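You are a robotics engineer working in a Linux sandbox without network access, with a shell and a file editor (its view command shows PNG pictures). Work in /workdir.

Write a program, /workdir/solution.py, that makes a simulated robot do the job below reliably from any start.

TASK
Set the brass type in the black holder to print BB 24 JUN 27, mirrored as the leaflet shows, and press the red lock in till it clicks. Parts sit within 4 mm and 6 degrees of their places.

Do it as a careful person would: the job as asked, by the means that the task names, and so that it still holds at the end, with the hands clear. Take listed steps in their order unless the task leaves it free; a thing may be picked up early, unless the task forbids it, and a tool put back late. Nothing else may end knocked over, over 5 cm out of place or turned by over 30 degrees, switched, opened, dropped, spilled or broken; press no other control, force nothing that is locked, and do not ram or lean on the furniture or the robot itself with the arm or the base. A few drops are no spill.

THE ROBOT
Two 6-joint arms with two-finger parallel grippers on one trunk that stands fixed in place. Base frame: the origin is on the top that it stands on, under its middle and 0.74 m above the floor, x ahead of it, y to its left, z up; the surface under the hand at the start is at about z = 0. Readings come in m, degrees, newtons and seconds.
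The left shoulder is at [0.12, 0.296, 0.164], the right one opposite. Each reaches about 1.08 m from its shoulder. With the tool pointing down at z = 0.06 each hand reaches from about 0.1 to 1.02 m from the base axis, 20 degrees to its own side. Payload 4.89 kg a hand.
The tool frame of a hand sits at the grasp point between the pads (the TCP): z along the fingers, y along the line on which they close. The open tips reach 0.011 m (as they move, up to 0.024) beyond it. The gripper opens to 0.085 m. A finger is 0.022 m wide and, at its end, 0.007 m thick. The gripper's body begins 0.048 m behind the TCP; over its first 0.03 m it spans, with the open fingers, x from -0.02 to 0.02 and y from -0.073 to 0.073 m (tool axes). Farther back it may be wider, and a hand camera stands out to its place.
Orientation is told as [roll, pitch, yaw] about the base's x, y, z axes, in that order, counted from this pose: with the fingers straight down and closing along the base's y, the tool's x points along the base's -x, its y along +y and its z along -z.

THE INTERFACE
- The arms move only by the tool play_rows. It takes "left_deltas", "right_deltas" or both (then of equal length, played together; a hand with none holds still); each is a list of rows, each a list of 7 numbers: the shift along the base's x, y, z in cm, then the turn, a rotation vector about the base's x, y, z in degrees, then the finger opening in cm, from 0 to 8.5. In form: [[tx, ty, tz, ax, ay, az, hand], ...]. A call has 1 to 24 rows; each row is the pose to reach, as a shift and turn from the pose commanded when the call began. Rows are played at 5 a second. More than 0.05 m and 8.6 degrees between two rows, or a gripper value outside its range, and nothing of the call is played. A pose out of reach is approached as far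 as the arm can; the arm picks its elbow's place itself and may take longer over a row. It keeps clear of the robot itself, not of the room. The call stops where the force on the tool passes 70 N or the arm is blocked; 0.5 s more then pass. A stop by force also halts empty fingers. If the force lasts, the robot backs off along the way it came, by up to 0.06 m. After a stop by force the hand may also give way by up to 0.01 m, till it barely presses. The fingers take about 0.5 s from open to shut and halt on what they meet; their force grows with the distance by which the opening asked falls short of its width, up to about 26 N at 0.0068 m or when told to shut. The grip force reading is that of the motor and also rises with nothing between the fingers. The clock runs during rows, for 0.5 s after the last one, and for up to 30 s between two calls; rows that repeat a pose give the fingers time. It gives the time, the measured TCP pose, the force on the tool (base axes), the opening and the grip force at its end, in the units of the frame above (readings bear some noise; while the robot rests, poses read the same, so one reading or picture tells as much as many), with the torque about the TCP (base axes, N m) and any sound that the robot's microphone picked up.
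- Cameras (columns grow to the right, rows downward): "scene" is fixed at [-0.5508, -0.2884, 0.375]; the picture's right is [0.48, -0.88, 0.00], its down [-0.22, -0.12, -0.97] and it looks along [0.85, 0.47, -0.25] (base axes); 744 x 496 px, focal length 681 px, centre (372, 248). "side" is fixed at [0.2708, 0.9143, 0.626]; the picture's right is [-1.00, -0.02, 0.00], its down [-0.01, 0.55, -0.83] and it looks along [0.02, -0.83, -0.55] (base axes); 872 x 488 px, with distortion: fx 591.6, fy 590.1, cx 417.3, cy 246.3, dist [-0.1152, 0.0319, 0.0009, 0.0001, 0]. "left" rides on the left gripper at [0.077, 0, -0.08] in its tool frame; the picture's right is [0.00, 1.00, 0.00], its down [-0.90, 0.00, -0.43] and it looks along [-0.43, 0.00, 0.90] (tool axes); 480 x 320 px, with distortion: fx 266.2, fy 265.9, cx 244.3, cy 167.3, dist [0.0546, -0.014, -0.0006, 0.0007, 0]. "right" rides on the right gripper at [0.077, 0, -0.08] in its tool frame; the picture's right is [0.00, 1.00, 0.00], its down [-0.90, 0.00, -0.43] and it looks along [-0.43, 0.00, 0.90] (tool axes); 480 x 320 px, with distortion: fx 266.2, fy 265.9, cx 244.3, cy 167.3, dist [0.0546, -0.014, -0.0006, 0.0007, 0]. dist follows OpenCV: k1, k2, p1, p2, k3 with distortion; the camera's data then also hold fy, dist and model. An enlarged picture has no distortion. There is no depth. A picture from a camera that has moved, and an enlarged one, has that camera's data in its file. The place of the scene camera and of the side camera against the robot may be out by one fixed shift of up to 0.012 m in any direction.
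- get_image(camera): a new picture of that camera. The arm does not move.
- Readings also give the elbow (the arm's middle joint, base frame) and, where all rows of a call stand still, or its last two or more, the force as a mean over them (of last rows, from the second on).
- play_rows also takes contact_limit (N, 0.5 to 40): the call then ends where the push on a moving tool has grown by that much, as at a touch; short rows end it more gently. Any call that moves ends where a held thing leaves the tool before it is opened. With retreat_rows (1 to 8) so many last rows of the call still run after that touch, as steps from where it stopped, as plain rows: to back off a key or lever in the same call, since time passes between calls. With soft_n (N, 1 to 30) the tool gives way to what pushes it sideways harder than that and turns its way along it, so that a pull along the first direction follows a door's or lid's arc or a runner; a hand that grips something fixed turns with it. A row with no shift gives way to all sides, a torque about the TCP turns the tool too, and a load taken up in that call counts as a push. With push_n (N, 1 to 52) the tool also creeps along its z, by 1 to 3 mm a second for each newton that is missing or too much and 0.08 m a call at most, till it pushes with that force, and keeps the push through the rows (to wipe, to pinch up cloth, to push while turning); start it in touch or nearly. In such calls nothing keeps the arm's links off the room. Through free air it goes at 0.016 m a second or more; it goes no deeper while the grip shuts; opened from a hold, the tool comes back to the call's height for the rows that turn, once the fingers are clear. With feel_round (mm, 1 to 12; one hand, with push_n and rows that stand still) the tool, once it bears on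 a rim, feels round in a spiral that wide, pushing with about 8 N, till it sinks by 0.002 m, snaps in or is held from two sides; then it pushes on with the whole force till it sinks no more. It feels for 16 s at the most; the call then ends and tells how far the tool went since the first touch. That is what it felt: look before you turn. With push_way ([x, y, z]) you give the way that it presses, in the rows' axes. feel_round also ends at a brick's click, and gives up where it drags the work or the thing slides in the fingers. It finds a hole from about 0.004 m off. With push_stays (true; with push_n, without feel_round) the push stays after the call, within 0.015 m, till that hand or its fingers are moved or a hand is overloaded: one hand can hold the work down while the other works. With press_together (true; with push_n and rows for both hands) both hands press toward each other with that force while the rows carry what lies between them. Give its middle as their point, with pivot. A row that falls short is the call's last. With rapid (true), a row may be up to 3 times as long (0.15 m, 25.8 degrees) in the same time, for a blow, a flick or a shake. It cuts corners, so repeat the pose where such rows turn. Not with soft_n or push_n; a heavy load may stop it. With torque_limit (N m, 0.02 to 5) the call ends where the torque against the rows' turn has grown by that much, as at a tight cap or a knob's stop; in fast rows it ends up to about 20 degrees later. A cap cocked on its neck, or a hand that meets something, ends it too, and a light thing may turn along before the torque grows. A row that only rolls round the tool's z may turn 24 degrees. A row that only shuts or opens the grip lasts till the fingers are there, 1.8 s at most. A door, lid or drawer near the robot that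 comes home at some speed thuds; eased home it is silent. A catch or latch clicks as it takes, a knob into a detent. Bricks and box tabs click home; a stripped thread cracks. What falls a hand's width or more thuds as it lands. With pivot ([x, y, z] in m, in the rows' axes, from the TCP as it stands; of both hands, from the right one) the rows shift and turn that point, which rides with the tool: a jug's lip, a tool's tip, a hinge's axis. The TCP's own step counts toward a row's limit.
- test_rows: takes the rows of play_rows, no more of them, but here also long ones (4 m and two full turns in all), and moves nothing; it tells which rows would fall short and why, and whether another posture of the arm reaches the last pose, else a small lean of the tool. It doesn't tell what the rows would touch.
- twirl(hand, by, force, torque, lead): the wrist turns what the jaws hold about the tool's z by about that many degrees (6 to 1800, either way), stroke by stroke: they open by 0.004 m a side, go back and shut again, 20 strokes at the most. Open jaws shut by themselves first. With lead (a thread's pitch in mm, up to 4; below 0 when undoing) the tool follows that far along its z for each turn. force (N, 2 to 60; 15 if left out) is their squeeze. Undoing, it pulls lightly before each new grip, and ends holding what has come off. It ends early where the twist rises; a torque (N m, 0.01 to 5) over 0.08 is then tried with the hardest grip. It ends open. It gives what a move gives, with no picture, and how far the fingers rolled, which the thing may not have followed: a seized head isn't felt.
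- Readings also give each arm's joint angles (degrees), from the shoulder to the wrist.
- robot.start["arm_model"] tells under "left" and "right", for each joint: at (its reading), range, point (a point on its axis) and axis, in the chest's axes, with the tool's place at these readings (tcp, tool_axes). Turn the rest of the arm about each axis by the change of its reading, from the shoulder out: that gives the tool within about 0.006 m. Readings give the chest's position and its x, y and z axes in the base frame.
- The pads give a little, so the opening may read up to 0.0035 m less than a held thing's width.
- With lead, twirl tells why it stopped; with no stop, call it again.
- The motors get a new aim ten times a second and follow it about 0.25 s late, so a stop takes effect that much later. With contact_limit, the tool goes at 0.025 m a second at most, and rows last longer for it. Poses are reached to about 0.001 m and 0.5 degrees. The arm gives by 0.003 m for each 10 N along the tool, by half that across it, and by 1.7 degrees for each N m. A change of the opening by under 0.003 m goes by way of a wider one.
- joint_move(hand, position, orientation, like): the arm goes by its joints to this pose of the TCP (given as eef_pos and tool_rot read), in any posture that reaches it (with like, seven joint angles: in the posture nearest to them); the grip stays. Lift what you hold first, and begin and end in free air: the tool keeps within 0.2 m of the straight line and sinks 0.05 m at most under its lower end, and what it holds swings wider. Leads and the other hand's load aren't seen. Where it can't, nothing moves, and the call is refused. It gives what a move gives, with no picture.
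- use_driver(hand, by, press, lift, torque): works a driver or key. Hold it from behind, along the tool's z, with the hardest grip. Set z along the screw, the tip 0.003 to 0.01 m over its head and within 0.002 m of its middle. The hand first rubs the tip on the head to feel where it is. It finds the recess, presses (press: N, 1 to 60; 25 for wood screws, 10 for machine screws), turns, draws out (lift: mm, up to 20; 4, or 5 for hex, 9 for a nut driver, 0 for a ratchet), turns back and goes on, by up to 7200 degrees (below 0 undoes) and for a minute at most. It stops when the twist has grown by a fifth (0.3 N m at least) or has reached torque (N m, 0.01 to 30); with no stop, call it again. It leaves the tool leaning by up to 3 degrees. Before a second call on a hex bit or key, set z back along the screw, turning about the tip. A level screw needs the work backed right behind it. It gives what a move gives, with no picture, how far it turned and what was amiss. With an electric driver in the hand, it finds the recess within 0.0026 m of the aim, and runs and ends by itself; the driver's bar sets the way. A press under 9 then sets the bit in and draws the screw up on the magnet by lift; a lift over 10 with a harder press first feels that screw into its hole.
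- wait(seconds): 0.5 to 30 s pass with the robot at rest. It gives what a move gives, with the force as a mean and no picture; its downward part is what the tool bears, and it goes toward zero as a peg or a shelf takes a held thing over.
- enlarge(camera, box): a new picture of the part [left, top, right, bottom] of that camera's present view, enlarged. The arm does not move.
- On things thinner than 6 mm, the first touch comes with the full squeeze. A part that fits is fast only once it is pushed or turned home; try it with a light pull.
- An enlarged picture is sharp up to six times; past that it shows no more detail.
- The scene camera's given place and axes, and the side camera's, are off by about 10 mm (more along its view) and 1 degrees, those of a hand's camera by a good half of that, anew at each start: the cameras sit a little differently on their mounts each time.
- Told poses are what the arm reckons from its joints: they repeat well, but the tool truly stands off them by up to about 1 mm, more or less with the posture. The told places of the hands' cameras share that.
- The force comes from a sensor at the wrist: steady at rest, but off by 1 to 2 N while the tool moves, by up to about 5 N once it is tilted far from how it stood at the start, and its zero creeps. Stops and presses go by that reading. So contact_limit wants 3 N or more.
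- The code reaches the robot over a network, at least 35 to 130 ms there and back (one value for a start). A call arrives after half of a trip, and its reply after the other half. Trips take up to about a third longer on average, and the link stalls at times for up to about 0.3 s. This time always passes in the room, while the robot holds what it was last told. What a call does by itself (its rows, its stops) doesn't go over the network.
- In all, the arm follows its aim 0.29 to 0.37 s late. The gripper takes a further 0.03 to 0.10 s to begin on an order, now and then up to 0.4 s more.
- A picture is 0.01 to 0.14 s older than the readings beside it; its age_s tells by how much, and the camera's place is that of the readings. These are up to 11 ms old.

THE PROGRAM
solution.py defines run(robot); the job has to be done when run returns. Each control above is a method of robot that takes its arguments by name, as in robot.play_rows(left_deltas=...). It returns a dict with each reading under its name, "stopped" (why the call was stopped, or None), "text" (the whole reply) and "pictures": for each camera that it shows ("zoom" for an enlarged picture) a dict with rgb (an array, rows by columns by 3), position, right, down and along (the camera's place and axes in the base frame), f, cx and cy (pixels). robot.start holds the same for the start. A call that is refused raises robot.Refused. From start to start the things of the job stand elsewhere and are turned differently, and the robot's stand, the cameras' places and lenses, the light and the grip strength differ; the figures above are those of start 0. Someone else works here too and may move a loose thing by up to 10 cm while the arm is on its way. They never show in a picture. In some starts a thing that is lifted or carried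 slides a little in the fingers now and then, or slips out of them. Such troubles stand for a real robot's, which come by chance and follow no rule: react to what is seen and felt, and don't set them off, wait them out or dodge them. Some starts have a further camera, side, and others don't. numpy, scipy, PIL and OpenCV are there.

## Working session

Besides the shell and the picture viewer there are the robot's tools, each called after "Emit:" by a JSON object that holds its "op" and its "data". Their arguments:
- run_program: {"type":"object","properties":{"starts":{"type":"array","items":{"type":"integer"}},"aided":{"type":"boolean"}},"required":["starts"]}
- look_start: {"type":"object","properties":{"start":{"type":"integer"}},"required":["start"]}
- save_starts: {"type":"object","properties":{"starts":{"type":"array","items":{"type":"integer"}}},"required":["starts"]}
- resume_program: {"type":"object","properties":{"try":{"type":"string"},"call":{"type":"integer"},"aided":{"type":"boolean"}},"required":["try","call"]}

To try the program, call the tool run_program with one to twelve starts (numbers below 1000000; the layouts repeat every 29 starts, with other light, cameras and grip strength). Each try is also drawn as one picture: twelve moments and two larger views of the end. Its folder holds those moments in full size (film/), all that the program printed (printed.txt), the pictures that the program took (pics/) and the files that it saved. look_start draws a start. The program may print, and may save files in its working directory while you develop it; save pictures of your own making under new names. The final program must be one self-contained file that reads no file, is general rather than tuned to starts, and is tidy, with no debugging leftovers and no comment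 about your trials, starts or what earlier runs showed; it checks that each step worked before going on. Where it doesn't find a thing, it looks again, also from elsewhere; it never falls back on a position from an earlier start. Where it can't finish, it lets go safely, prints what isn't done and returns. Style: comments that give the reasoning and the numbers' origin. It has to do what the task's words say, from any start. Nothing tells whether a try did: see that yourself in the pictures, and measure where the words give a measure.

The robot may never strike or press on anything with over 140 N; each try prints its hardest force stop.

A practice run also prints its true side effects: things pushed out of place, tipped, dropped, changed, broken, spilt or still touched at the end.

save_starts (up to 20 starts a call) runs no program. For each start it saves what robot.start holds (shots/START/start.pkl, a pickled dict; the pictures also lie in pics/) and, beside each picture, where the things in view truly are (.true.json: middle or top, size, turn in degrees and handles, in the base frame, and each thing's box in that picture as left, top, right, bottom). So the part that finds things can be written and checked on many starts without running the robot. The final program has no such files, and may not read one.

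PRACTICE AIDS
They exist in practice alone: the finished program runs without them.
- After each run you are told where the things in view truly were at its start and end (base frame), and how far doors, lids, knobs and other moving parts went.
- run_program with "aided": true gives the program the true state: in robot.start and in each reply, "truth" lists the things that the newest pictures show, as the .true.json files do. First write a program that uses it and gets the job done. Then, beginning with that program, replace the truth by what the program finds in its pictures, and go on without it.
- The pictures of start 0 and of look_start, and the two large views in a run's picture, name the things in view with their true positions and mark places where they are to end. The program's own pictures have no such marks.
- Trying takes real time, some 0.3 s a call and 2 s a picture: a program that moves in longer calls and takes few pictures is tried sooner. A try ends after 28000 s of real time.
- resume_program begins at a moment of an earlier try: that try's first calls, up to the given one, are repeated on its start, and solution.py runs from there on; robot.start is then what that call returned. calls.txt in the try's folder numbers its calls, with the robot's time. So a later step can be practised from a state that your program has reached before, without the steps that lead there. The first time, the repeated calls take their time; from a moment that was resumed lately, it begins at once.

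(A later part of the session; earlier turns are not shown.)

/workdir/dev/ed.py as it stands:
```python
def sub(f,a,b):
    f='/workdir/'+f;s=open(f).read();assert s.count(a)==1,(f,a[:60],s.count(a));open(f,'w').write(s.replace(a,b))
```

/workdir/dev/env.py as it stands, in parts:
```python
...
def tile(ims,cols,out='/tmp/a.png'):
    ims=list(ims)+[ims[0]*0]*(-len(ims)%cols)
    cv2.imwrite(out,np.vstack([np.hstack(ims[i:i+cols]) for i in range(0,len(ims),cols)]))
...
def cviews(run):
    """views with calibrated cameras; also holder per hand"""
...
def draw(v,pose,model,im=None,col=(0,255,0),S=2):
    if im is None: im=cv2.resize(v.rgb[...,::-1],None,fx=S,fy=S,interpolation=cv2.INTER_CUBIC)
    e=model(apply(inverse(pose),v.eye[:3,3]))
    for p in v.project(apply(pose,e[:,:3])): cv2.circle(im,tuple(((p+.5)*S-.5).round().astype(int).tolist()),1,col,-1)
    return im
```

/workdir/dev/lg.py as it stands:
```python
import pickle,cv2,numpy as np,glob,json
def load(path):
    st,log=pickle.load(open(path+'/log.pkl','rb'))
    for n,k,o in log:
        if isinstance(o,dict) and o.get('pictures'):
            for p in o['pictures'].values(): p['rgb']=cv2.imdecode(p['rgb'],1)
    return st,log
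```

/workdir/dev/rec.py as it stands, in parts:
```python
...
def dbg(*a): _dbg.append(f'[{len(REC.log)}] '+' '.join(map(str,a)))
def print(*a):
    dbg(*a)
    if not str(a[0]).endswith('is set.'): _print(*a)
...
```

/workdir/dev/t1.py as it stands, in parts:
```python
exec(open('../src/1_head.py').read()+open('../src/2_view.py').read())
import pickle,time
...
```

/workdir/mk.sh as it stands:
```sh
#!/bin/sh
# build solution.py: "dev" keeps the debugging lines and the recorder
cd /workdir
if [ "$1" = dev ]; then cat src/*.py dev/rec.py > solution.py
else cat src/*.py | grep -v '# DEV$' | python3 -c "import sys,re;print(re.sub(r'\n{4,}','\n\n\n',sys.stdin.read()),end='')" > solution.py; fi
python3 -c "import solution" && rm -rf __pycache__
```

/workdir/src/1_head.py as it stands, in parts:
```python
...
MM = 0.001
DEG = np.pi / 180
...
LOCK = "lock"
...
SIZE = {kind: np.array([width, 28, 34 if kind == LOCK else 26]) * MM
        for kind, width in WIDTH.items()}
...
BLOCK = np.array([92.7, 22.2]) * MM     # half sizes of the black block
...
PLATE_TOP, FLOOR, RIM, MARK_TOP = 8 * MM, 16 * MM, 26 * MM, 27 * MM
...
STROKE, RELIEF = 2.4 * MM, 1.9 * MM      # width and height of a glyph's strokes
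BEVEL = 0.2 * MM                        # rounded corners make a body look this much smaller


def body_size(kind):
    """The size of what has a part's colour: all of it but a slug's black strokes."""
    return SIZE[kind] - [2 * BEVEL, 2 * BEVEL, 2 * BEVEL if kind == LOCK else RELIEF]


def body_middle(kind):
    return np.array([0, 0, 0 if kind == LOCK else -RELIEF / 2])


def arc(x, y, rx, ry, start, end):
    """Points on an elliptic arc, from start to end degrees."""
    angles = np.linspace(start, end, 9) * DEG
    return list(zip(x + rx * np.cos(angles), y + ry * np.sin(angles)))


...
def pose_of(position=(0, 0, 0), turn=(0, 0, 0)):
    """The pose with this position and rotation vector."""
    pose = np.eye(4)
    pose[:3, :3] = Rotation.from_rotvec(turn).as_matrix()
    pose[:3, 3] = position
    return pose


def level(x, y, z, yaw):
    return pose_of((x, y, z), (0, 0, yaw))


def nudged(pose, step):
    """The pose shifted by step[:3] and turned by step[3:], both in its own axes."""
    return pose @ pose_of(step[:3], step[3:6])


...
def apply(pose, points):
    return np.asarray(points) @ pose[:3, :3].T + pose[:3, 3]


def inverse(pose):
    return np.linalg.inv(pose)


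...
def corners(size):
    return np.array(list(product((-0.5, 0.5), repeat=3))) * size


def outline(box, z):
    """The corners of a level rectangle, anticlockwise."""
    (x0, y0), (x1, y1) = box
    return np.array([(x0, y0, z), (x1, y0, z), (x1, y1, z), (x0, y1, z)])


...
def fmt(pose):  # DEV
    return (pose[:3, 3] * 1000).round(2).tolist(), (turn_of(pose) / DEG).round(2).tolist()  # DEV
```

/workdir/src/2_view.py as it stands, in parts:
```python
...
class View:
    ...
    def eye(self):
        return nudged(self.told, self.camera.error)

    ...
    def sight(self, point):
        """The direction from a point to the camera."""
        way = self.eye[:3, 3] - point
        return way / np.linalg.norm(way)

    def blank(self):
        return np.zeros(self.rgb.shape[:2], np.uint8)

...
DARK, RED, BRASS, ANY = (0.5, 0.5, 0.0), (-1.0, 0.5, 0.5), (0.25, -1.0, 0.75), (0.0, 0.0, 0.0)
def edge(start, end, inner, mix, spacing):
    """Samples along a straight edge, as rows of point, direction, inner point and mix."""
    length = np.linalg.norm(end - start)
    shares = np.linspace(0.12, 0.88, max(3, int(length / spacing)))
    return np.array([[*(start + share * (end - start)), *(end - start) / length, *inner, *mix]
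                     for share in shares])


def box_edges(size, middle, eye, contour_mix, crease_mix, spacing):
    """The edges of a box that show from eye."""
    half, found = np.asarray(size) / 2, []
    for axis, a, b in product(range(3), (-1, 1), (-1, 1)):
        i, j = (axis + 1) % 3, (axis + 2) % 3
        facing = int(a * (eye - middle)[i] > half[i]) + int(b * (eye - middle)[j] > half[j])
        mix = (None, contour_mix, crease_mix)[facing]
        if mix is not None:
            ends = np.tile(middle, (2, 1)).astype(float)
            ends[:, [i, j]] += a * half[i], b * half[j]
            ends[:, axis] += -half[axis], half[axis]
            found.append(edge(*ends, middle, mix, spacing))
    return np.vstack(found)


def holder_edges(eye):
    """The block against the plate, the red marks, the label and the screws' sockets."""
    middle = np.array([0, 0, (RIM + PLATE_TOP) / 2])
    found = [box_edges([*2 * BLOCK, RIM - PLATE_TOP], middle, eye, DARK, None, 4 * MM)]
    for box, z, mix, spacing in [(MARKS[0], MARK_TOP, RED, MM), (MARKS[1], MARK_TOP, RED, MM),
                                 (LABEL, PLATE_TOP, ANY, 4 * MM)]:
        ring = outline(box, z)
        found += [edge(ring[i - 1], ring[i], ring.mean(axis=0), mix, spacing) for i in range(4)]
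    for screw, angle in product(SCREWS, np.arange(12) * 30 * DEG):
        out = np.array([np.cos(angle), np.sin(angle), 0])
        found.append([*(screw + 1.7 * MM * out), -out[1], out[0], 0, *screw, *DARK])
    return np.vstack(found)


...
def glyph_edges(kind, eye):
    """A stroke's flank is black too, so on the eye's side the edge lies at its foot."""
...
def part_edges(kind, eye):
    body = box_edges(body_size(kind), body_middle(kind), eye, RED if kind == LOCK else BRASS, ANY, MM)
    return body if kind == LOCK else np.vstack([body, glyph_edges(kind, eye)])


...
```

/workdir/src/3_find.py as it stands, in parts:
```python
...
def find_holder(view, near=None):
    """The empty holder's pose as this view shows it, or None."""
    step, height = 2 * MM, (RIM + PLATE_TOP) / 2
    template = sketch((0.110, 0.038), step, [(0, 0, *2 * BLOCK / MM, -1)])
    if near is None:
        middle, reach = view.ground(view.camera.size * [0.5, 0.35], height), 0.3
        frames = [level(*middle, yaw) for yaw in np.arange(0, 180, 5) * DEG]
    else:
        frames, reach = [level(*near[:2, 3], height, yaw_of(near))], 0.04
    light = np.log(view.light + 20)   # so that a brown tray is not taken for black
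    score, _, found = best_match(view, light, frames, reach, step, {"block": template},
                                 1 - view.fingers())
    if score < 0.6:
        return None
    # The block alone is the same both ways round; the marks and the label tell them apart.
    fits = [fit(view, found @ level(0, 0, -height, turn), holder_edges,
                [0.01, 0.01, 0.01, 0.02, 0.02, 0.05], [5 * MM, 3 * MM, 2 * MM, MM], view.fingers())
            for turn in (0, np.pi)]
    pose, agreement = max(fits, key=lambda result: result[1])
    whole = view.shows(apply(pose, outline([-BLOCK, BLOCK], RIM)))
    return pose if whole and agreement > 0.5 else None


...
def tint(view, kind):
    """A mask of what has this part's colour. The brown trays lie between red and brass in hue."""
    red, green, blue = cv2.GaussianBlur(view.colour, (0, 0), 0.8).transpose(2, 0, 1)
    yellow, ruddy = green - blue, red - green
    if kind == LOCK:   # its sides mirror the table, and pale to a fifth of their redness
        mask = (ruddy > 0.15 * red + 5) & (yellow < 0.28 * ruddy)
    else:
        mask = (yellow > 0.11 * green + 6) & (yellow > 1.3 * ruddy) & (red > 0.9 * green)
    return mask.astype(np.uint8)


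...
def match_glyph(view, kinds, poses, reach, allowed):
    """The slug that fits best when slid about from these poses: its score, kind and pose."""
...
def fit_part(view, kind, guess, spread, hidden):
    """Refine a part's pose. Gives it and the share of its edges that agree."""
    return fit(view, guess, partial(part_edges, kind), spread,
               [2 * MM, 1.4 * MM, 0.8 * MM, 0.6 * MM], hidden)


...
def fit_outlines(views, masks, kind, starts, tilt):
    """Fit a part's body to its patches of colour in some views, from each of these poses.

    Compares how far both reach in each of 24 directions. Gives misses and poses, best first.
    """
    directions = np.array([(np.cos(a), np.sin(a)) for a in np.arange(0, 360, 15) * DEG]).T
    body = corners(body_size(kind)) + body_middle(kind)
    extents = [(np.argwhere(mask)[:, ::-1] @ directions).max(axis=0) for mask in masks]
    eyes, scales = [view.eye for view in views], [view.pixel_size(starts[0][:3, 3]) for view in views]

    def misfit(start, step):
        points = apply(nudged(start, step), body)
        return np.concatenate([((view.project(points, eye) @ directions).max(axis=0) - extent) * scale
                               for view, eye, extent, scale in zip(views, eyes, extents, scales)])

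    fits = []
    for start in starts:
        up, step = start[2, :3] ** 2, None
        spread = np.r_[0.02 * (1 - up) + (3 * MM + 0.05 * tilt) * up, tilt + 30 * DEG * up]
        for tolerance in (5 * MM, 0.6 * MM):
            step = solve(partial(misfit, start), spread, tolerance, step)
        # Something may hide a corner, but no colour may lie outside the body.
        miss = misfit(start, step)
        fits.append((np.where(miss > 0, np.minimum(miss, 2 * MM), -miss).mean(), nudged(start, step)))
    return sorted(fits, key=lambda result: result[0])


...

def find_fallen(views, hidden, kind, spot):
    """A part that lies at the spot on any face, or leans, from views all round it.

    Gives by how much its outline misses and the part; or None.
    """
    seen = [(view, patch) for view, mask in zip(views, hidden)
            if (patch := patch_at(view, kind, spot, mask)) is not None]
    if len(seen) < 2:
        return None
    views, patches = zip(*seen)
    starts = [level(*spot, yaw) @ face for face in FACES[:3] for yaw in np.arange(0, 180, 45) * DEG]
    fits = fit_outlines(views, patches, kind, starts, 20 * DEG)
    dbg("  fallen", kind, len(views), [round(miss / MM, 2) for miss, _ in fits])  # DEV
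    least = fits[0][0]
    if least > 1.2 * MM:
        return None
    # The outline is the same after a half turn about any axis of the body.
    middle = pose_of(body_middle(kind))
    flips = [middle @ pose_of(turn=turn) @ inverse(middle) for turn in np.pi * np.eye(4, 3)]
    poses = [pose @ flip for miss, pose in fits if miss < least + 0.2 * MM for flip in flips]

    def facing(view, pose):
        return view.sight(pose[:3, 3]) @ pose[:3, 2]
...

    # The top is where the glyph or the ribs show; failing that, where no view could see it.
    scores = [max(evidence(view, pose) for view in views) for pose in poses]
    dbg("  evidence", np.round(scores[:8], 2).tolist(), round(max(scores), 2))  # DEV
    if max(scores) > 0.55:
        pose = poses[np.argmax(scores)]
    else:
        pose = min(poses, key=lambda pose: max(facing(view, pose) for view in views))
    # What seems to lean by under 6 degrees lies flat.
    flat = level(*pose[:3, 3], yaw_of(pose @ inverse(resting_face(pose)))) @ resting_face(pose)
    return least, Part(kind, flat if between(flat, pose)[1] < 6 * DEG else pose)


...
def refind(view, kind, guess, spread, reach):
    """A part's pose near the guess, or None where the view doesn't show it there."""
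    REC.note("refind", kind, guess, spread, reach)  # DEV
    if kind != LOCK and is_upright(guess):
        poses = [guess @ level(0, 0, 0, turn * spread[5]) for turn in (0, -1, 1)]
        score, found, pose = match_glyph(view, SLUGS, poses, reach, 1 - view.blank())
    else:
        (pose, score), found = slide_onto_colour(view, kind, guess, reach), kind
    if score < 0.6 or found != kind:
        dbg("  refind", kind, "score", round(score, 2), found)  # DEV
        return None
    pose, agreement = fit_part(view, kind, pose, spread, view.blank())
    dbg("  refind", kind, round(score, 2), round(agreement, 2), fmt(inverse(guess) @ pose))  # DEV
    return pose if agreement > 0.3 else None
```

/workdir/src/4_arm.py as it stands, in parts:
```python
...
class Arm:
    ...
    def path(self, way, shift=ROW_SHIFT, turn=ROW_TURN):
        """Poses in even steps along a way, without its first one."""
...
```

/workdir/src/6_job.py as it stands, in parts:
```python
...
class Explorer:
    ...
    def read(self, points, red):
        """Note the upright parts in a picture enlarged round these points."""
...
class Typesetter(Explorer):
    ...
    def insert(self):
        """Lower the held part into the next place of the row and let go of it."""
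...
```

View /tmp/a.png

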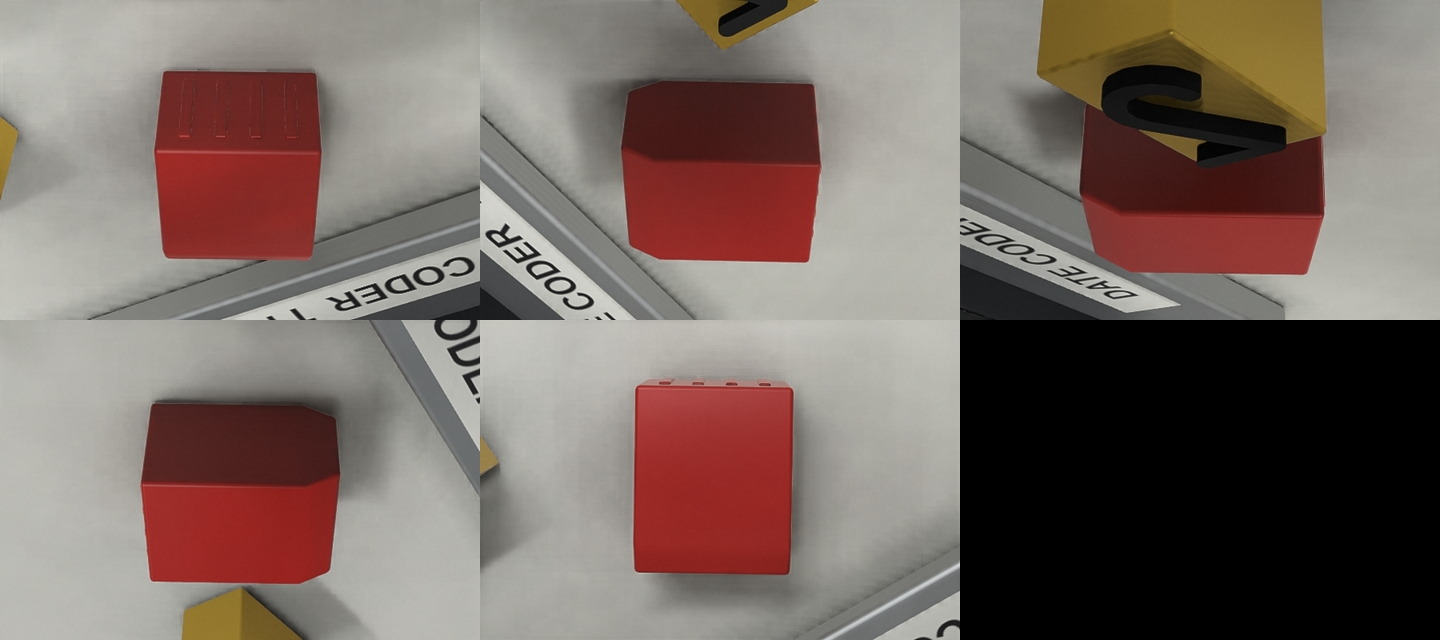

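```bash
cd /workdir; python3 - <<'E'
import sys;sys.path.insert(0,'dev')
from ed import sub
s=open('src/1_head.py').read()
a=s.index('def body_size(kind):');b=s.index('def arc(')
s=s[:a]+'''WEDGE = 3 * MM, 6 * MM                   # the lock's foot is chamfered this far in and up


def prism(profile, half_depth):
    """The corners of a profile in x and z, anticlockwise, at both its ends in y."""
    return np.array([[(x, y, z) for x, z in profile] for y in (-half_depth, half_depth)])


def body(kind):
    """The prism that has a part's colour: all of it but a slug's black strokes."""
    x, y, z = SIZE[kind] / 2 - BEVEL
    if kind == LOCK:
        right = [(x - WEDGE[0], -z), (x, WEDGE[1] - z), (x, z)]
    else:
        right = [(x, -z - BEVEL), (x, z + BEVEL - RELIEF)]
    return prism(right + [(-x, z) for x, z in reversed(right)], y)


'''+s[b:]
s=s.replace('''look this much smaller


WEDGE''','''look this much smaller
WEDGE''')
open('src/1_head.py','w').write(s)
s=open('src/2_view.py').read()
a=s.index('def box_edges(');b=s.index('def holder_edges(')
s=s[:a]+'''def prism_edges(ends, eye, contour_mix, crease_mix, spacing):
    """The edges of a prism that show from eye. Blunt creases don't."""
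    sides = np.roll(ends[0], -1, axis=0) - ends[0]
    normals = np.cross([0, 1, 0], sides) / np.linalg.norm(sides, axis=1, keepdims=True)
    facing = np.sum((eye - ends[0]) * normals, axis=1) > 0
    caps = eye[1] < ends[0, 0, 1], eye[1] > ends[1, 0, 1]
    edges = []
    for i in range(len(sides)):
        edges += [(end[i - 1], end[i], facing[i - 1], cap) for end, cap in zip(ends, caps)]
        if facing[i - 1] != facing[i] or normals[i - 1] @ normals[i] < 0.7:
            edges.append((*ends[:, i], facing[i - 1], facing[i]))
    return np.vstack([edge(start, end, ends.mean(axis=(0, 1)), mix, spacing)
                      for start, end, *faces in edges
                      if (mix := (None, contour_mix, crease_mix)[sum(faces)])])


'''+s[b:]
open('src/2_view.py','w').write(s)
sub('src/2_view.py','''    middle = np.array([0, 0, (RIM + PLATE_TOP) / 2])
    found = [box_edges([*2 * BLOCK, RIM - PLATE_TOP], middle, eye, DARK, None, 4 * MM)]
''','''    block = prism(outline([(-BLOCK[0], PLATE_TOP), (BLOCK[0], RIM)], 0)[:, :2], BLOCK[1])
    found = [prism_edges(block, eye, DARK, None, 4 * MM)]
''')
sub('src/2_view.py','''    body = box_edges(body_size(kind), body_middle(kind), eye, RED if kind == LOCK else BRASS, ANY, MM)
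    return body if kind == LOCK else np.vstack([body, glyph_edges(kind, eye)])
''','''    if kind == LOCK:
        return prism_edges(body(kind), eye, RED, ANY, MM)
    return np.vstack([prism_edges(body(kind), eye, BRASS, ANY, MM), glyph_edges(kind, eye)])
''')
sub('src/3_find.py','''    body = corners(body_size(kind)) + body_middle(kind)
''','''    shape = np.vstack(body(kind))
''')
sub('src/3_find.py','apply(nudged(start, step), body)','apply(nudged(start, step), shape)')
E
cd dev; cat > c9.py <<'E'
import env
from env import *
V,H=cviews('022_start5')
pose=level(.238,.061,.01,0)@pose_of(turn=np.array([-110.4, 29.58, 110.4])*DEG)
print(body(LOCK)[0]*1000)
e=np.array([0,0,1.]); P=body(LOCK); sides=np.roll(P[0],-1,0)-P[0]; print(np.cross([0,1,0],sides)*1000)
ims=[]
for k,v in V.items():
    if v.wide: continue
    p,a=fit_part(v,LOCK,pose,[4*MM]*3+[2*DEG]*3,v.blank());print(k,round(a,2),fmt(inverse(pose)@p))
    ims.append(draw(v,p,partial(part_edges,LOCK),S=1.3))
tile(ims,3)
E
python3 c9.py
```

```text
[[  6.8 -13.8 -16.8]
 [  9.8 -13.8 -10.8]
 [  9.8 -13.8  16.8]
 [ -9.8 -13.8  16.8]
 [ -9.8 -13.8 -10.8]
 [ -6.8 -13.8 -16.8]]
[[  6.    0.   -3. ]
 [ 27.6   0.    0. ]
 [  0.   -0.   19.6]
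 [-27.6   0.    0. ]
 [ -6.    0.   -3. ]
 [  0.    0.  -13.6]]
6 1.0 ([-0.15, 0.8, -1.93], [0.59, 0.57, -0.17])
18 1.0 ([0.27, 0.19, -1.61], [0.78, 0.12, 0.17])
21 0.77 ([-0.16, 0.2, -1.5], [0.73, 0.15, -0.23])
25 1.0 ([0.48, 1.18, -1.09], [0.61, 0.4, -0.44])
28 1.0 ([-0.26, 0.9, -1.38], [0.64, 0.04, 0.01])
```

View /tmp/a.png

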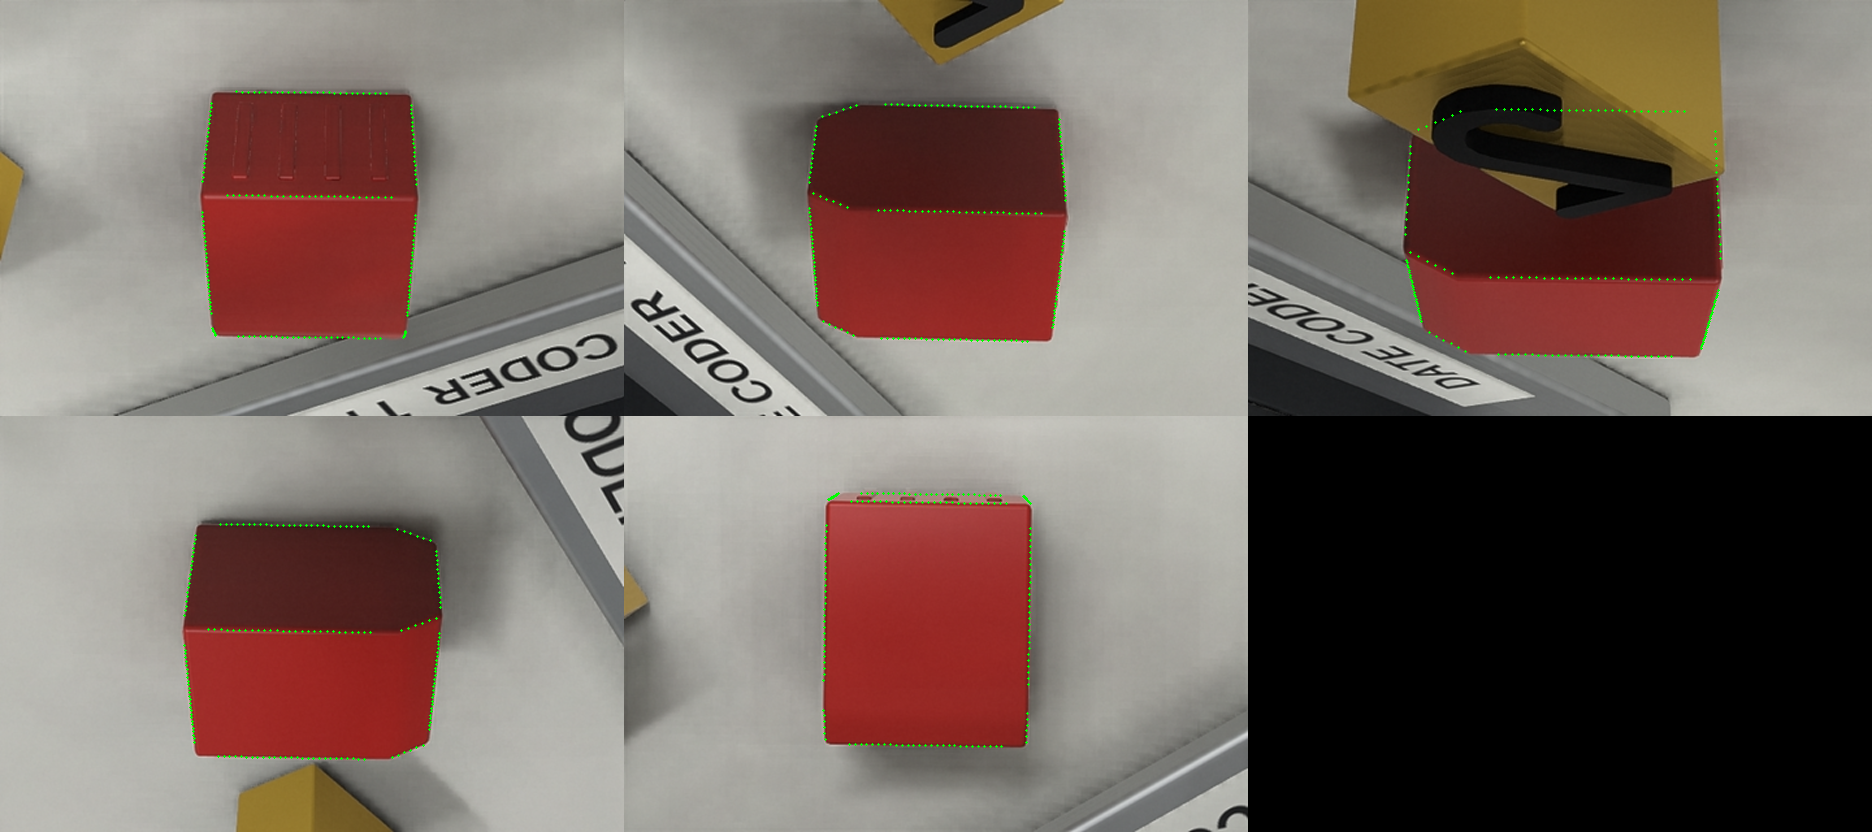

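```bash
cd /workdir; python3 - <<'E'
import sys;sys.path.insert(0,'dev')
from ed import sub
s=open('src/3_find.py').read()
a=s.index('    least = fits[0][0]\n');b=s.index('    # What seems to lean by under 6')
s=s[:a]+'''    # But for the lock's wedge, the outline is the same after a half turn about any axis.
    middle = pose_of((0, 0, 0 if kind == LOCK else -RELIEF / 2))
    flips = [middle @ pose_of(turn=turn) @ inverse(middle) for turn in np.pi * np.eye(4, 3)]
    poses = [pose @ flip for miss, pose in fits if miss < fits[0][0] + 0.3 * MM for flip in flips]
    if kind == LOCK:
        fits = fit_outlines(views, patches, kind, poses, 20 * DEG)
        dbg("  fallen", kind, len(views), [round(miss / MM, 2) for miss, _ in fits])  # DEV
    least, pose = fits[0]
    if least > 1.2 * MM:
        return None
    if kind != LOCK:
        pose = face_up(views, kind, poses)
'''+s[b:]
s=s.replace('''def find_fallen(''','''def face_up(views, kind, poses):
    """Of these poses, the one at which the glyph shows; else the one that hides it best."""
    def facing(view, pose):
        return view.sight(pose[:3, 3]) @ pose[:3, 2]

    scores = [max((match_glyph(view, [kind], [pose], 2 * MM, 1 - view.blank())[0]
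                   for view in views if facing(view, pose) > 0.35), default=0) for pose in poses]
    dbg("  evidence", np.round(scores[:8], 2).tolist(), round(max(scores), 2))  # DEV
    if max(scores) > 0.55:
        return poses[np.argmax(scores)]
    return min(poses, key=lambda pose: max(facing(view, pose) for view in views))


def find_fallen(''').replace("agreement > 0.3 else None","agreement > 0.5 else None")
open('src/3_find.py','w').write(s)
E
./mk.sh dev
```

```text
(no output)
```

Emit:
{"op": "run_program", "data": {"starts": [0,1,3,5]}}

```text
start 0: the program ran to its end; ended at 646 s after 535 calls; force stops 0; side effects: none; picture: runs/023_start0/film.png
truly, at the start (base frame, m): figure seven type slug middle [0.443, 0.42, 0.013], turned -11.0 degrees; figure two type slug middle [0.393, 0.058, 0.013], turned 21.0 degrees; june type slug middle [0.161, -0.105, 0.013], turned 28.0 degrees; figure four type slug middle [0.066, 0.122, 0.013], turned 112.0 degrees; figure two type slug middle [0.219, 0.083, 0.013], turned -107.0 degrees; best before type slug middle [0.481, -0.217, 0.013], turned -19.0 degrees; type lock middle [0.205, 0.035, 0.017], turned -59.0 degrees; leaflet middle [0.595, 0.078, 0.133], turned -106.0 degrees; july type slug middle [0.29, -0.225, 0.018], turned -88.0 degrees; figure five type slug middle [0.29, 0.335, 0.018], turned -88.0 degrees; figure three type slug middle [0.36, 0.27, 0.018], turned -92.0 degrees; word tray middle [0.325, -0.27, 0.006], turned -90.0 degrees; january type slug middle [0.36, -0.315, 0.018], turned -87.0 degrees; figure tray middle [0.325, 0.27, 0.006], turned -90.0 degrees
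truly, at the end (base frame, m): figure seven type slug middle [0.325, 0.073, 0.029], turned -90.0 degrees; figure two type slug middle [0.325, 0.056, 0.029], turned -90.0 degrees; june type slug middle [0.325, 0.026, 0.029], turned -90.0 degrees; figure four type slug middle [0.325, -0.004, 0.029], turned -89.0 degrees; figure two type slug middle [0.325, -0.02, 0.029], turned -89.0 degrees; best before type slug middle [0.325, -0.044, 0.029], turned -88.0 degrees; type lock middle [0.325, -0.071, 0.033], turned 90.0 degrees; figure five type slug middle [0.29, 0.335, 0.018], turned -88.0 degrees; january type slug middle [0.36, -0.315, 0.018], turned -87.0 degrees; figure three type slug middle [0.36, 0.27, 0.018], turned -92.0 degrees
Trying again: 4 slipped out of the fingers.
Trying again: the left arm stopped short: stopped in row 1 (left hand): the held thing left the tool; the commanded pose is now the measured one.
Trying again: 4 slipped out of the fingers.
Trying again: the left arm stopped short: stopped in row 1 (left hand): the held thing left the tool; the commanded pose is now the measured one.
Trying again: 4 slipped out of the fingers.
Trying again: 4 slipped out of the fingers.
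Trying again: the left arm stopped short: stopped in row 1 (left hand): the held thing left the tool; the commanded pose is now the measured one.
Trying again: 4 slipped out of the fingers.
Trying again: 4 is no longer where it was seen.
Trying again: lock slipped out of the fingers.
Trying again: the right arm stopped short: None.
check True 6
calls 535 cpu 28.2 time 645.7

start 1: the program ran to its end; ended at 310 s after 248 calls; force stops 0; side effects: none; picture: runs/023_start1/film.png
truly, at the start (base frame, m): figure seven type slug middle [0.371, -0.13, 0.013], turned -165.0 degrees; figure two type slug middle [0.14, 0.105, 0.013], turned 155.0 degrees; june type slug middle [0.109, -0.048, 0.013], turned 132.0 degrees; figure four type slug middle [0.083, 0.117, 0.013], turned -155.0 degrees; figure two type slug middle [0.365, 0.002, 0.013], turned 76.0 degrees; best before type slug middle [0.358, -0.073, 0.013], turned -122.0 degrees; type lock middle [0.074, -0.115, 0.017], turned 1.0 degrees; leaflet middle [0.511, 0.065, 0.133], turned -93.0 degrees; january type slug middle [0.31, -0.365, 0.018], turned -87.0 degrees; figure three type slug middle [0.31, 0.22, 0.018], turned -92.0 degrees; word tray middle [0.275, -0.32, 0.006], turned -90.0 degrees
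truly, at the end (base frame, m): figure seven type slug middle [0.275, 0.023, 0.029], turned -90.0 degrees; figure two type slug middle [0.275, -0.07, 0.029], turned -91.0 degrees; june type slug middle [0.275, -0.024, 0.029], turned -90.0 degrees; figure four type slug middle [0.275, -0.054, 0.029], turned -91.0 degrees; figure two type slug middle [0.275, 0.006, 0.029], turned -90.0 degrees; best before type slug middle [0.275, -0.094, 0.029], turned -90.0 degrees; type lock middle [0.275, -0.121, 0.033], turned -90.0 degrees; january type slug middle [0.31, -0.365, 0.018], turned -87.0 degrees; word tray middle [0.275, -0.32, 0.006], turned -90.0 degrees
check True 7
calls 248 cpu 13.8 time 310.1

start 3: the program ran to its end; ended at 347 s after 354 calls; force stops 0; side effects: none; picture: runs/023_start3/film.png
truly, at the start (base frame, m): figure seven type slug middle [0.442, 0.348, 0.013], turned -152.0 degrees; figure two type slug middle [0.435, 0.135, 0.013], turned -97.0 degrees; june type slug middle [0.443, 0.054, 0.013], turned 53.0 degrees; figure four type slug middle [0.191, 0.287, 0.018], turned 148.0 degrees; figure two type slug middle [0.196, 0.041, 0.013], turned -180.0 degrees; best before type slug middle [0.099, -0.2, 0.013], turned 47.0 degrees; type lock middle [0.144, 0.001, 0.017], turned -174.0 degrees; leaflet middle [0.607, 0.2, 0.133], turned -95.0 degrees; july type slug middle [0.29, -0.125, 0.018], turned -88.0 degrees; word tray middle [0.325, -0.17, 0.006], turned -90.0 degrees; january type slug middle [0.36, -0.215, 0.018], turned -87.0 degrees; figure three type slug middle [0.297, 0.347, 0.018], turned -114.0 degrees; figure five type slug middle [0.257, 0.433, 0.018], turned -110.0 degrees; figure tray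 middle [0.264, 0.36, 0.006], turned -112.0 degrees
truly, at the end (base frame, m): figure seven type slug middle [0.325, 0.173, 0.029], turned -90.0 degrees; figure two type slug middle [0.325, 0.156, 0.029], turned -90.0 degrees; june type slug middle [0.325, 0.126, 0.029], turned -90.0 degrees; figure four type slug middle [0.325, 0.096, 0.029], turned -90.0 degrees; figure two type slug middle [0.325, 0.08, 0.029], turned -90.0 degrees; best before type slug middle [0.325, 0.056, 0.029], turned -90.0 degrees; type lock middle [0.325, 0.029, 0.033], turned 90.0 degrees; figure five type slug middle [0.257, 0.433, 0.018], turned -110.0 degrees; figure three type slug middle [0.297, 0.347, 0.018], turned -114.0 degrees; figure tray middle [0.264, 0.36, 0.006], turned -112.0 degrees
check True 7
calls 354 cpu 17.2 time 347.4

start 5: the program ran to its end; ended at 296 s after 260 calls; force stops 0; side effects: none; picture: runs/023_start5/film.png
truly, at the start (base frame, m): figure seven type slug middle [0.149, -0.048, 0.013], turned -86.0 degrees; figure two type slug middle [0.209, 0.01, 0.013], turned -175.0 degrees; june type slug middle [0.165, -0.182, 0.013], turned 135.0 degrees; figure four type slug middle [0.437, 0.077, 0.013], turned 153.0 degrees; figure two type slug middle [0.434, -0.029, 0.013], turned 80.0 degrees; best before type slug middle [0.445, -0.175, 0.013], turned 133.0 degrees; type lock middle [0.14, 0.072, 0.017], turned 63.0 degrees; leaflet middle [0.602, 0.068, 0.133], turned -97.0 degrees; january type slug middle [0.36, -0.265, 0.018], turned -87.0 degrees; word tray middle [0.325, -0.22, 0.006], turned -90.0 degrees; figure three type slug middle [0.36, 0.32, 0.018], turned -92.0 degrees; july type slug middle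 [0.29, -0.175, 0.018], turned -88.0 degrees; figure tray middle [0.325, 0.32, 0.006], turned -90.0 degrees
truly, at the end (base frame, m): figure seven type slug middle [0.325, 0.123, 0.029], turned -90.0 degrees; figure two type slug middle [0.325, 0.106, 0.029], turned -90.0 degrees; june type slug middle [0.325, 0.076, 0.029], turned -90.0 degrees; figure four type slug middle [0.325, 0.046, 0.029], turned -90.0 degrees; figure two type slug middle [0.325, 0.029, 0.029], turned -90.0 degrees; best before type slug middle [0.325, 0.006, 0.029], turned -90.0 degrees; type lock middle [0.325, -0.021, 0.033], turned -90.0 degrees; figure three type slug middle [0.36, 0.32, 0.018], turned -92.0 degrees; figure tray middle [0.325, 0.32, 0.006], turned -90.0 degrees
check True 7
calls 260 cpu 13.8 time 295.6
```

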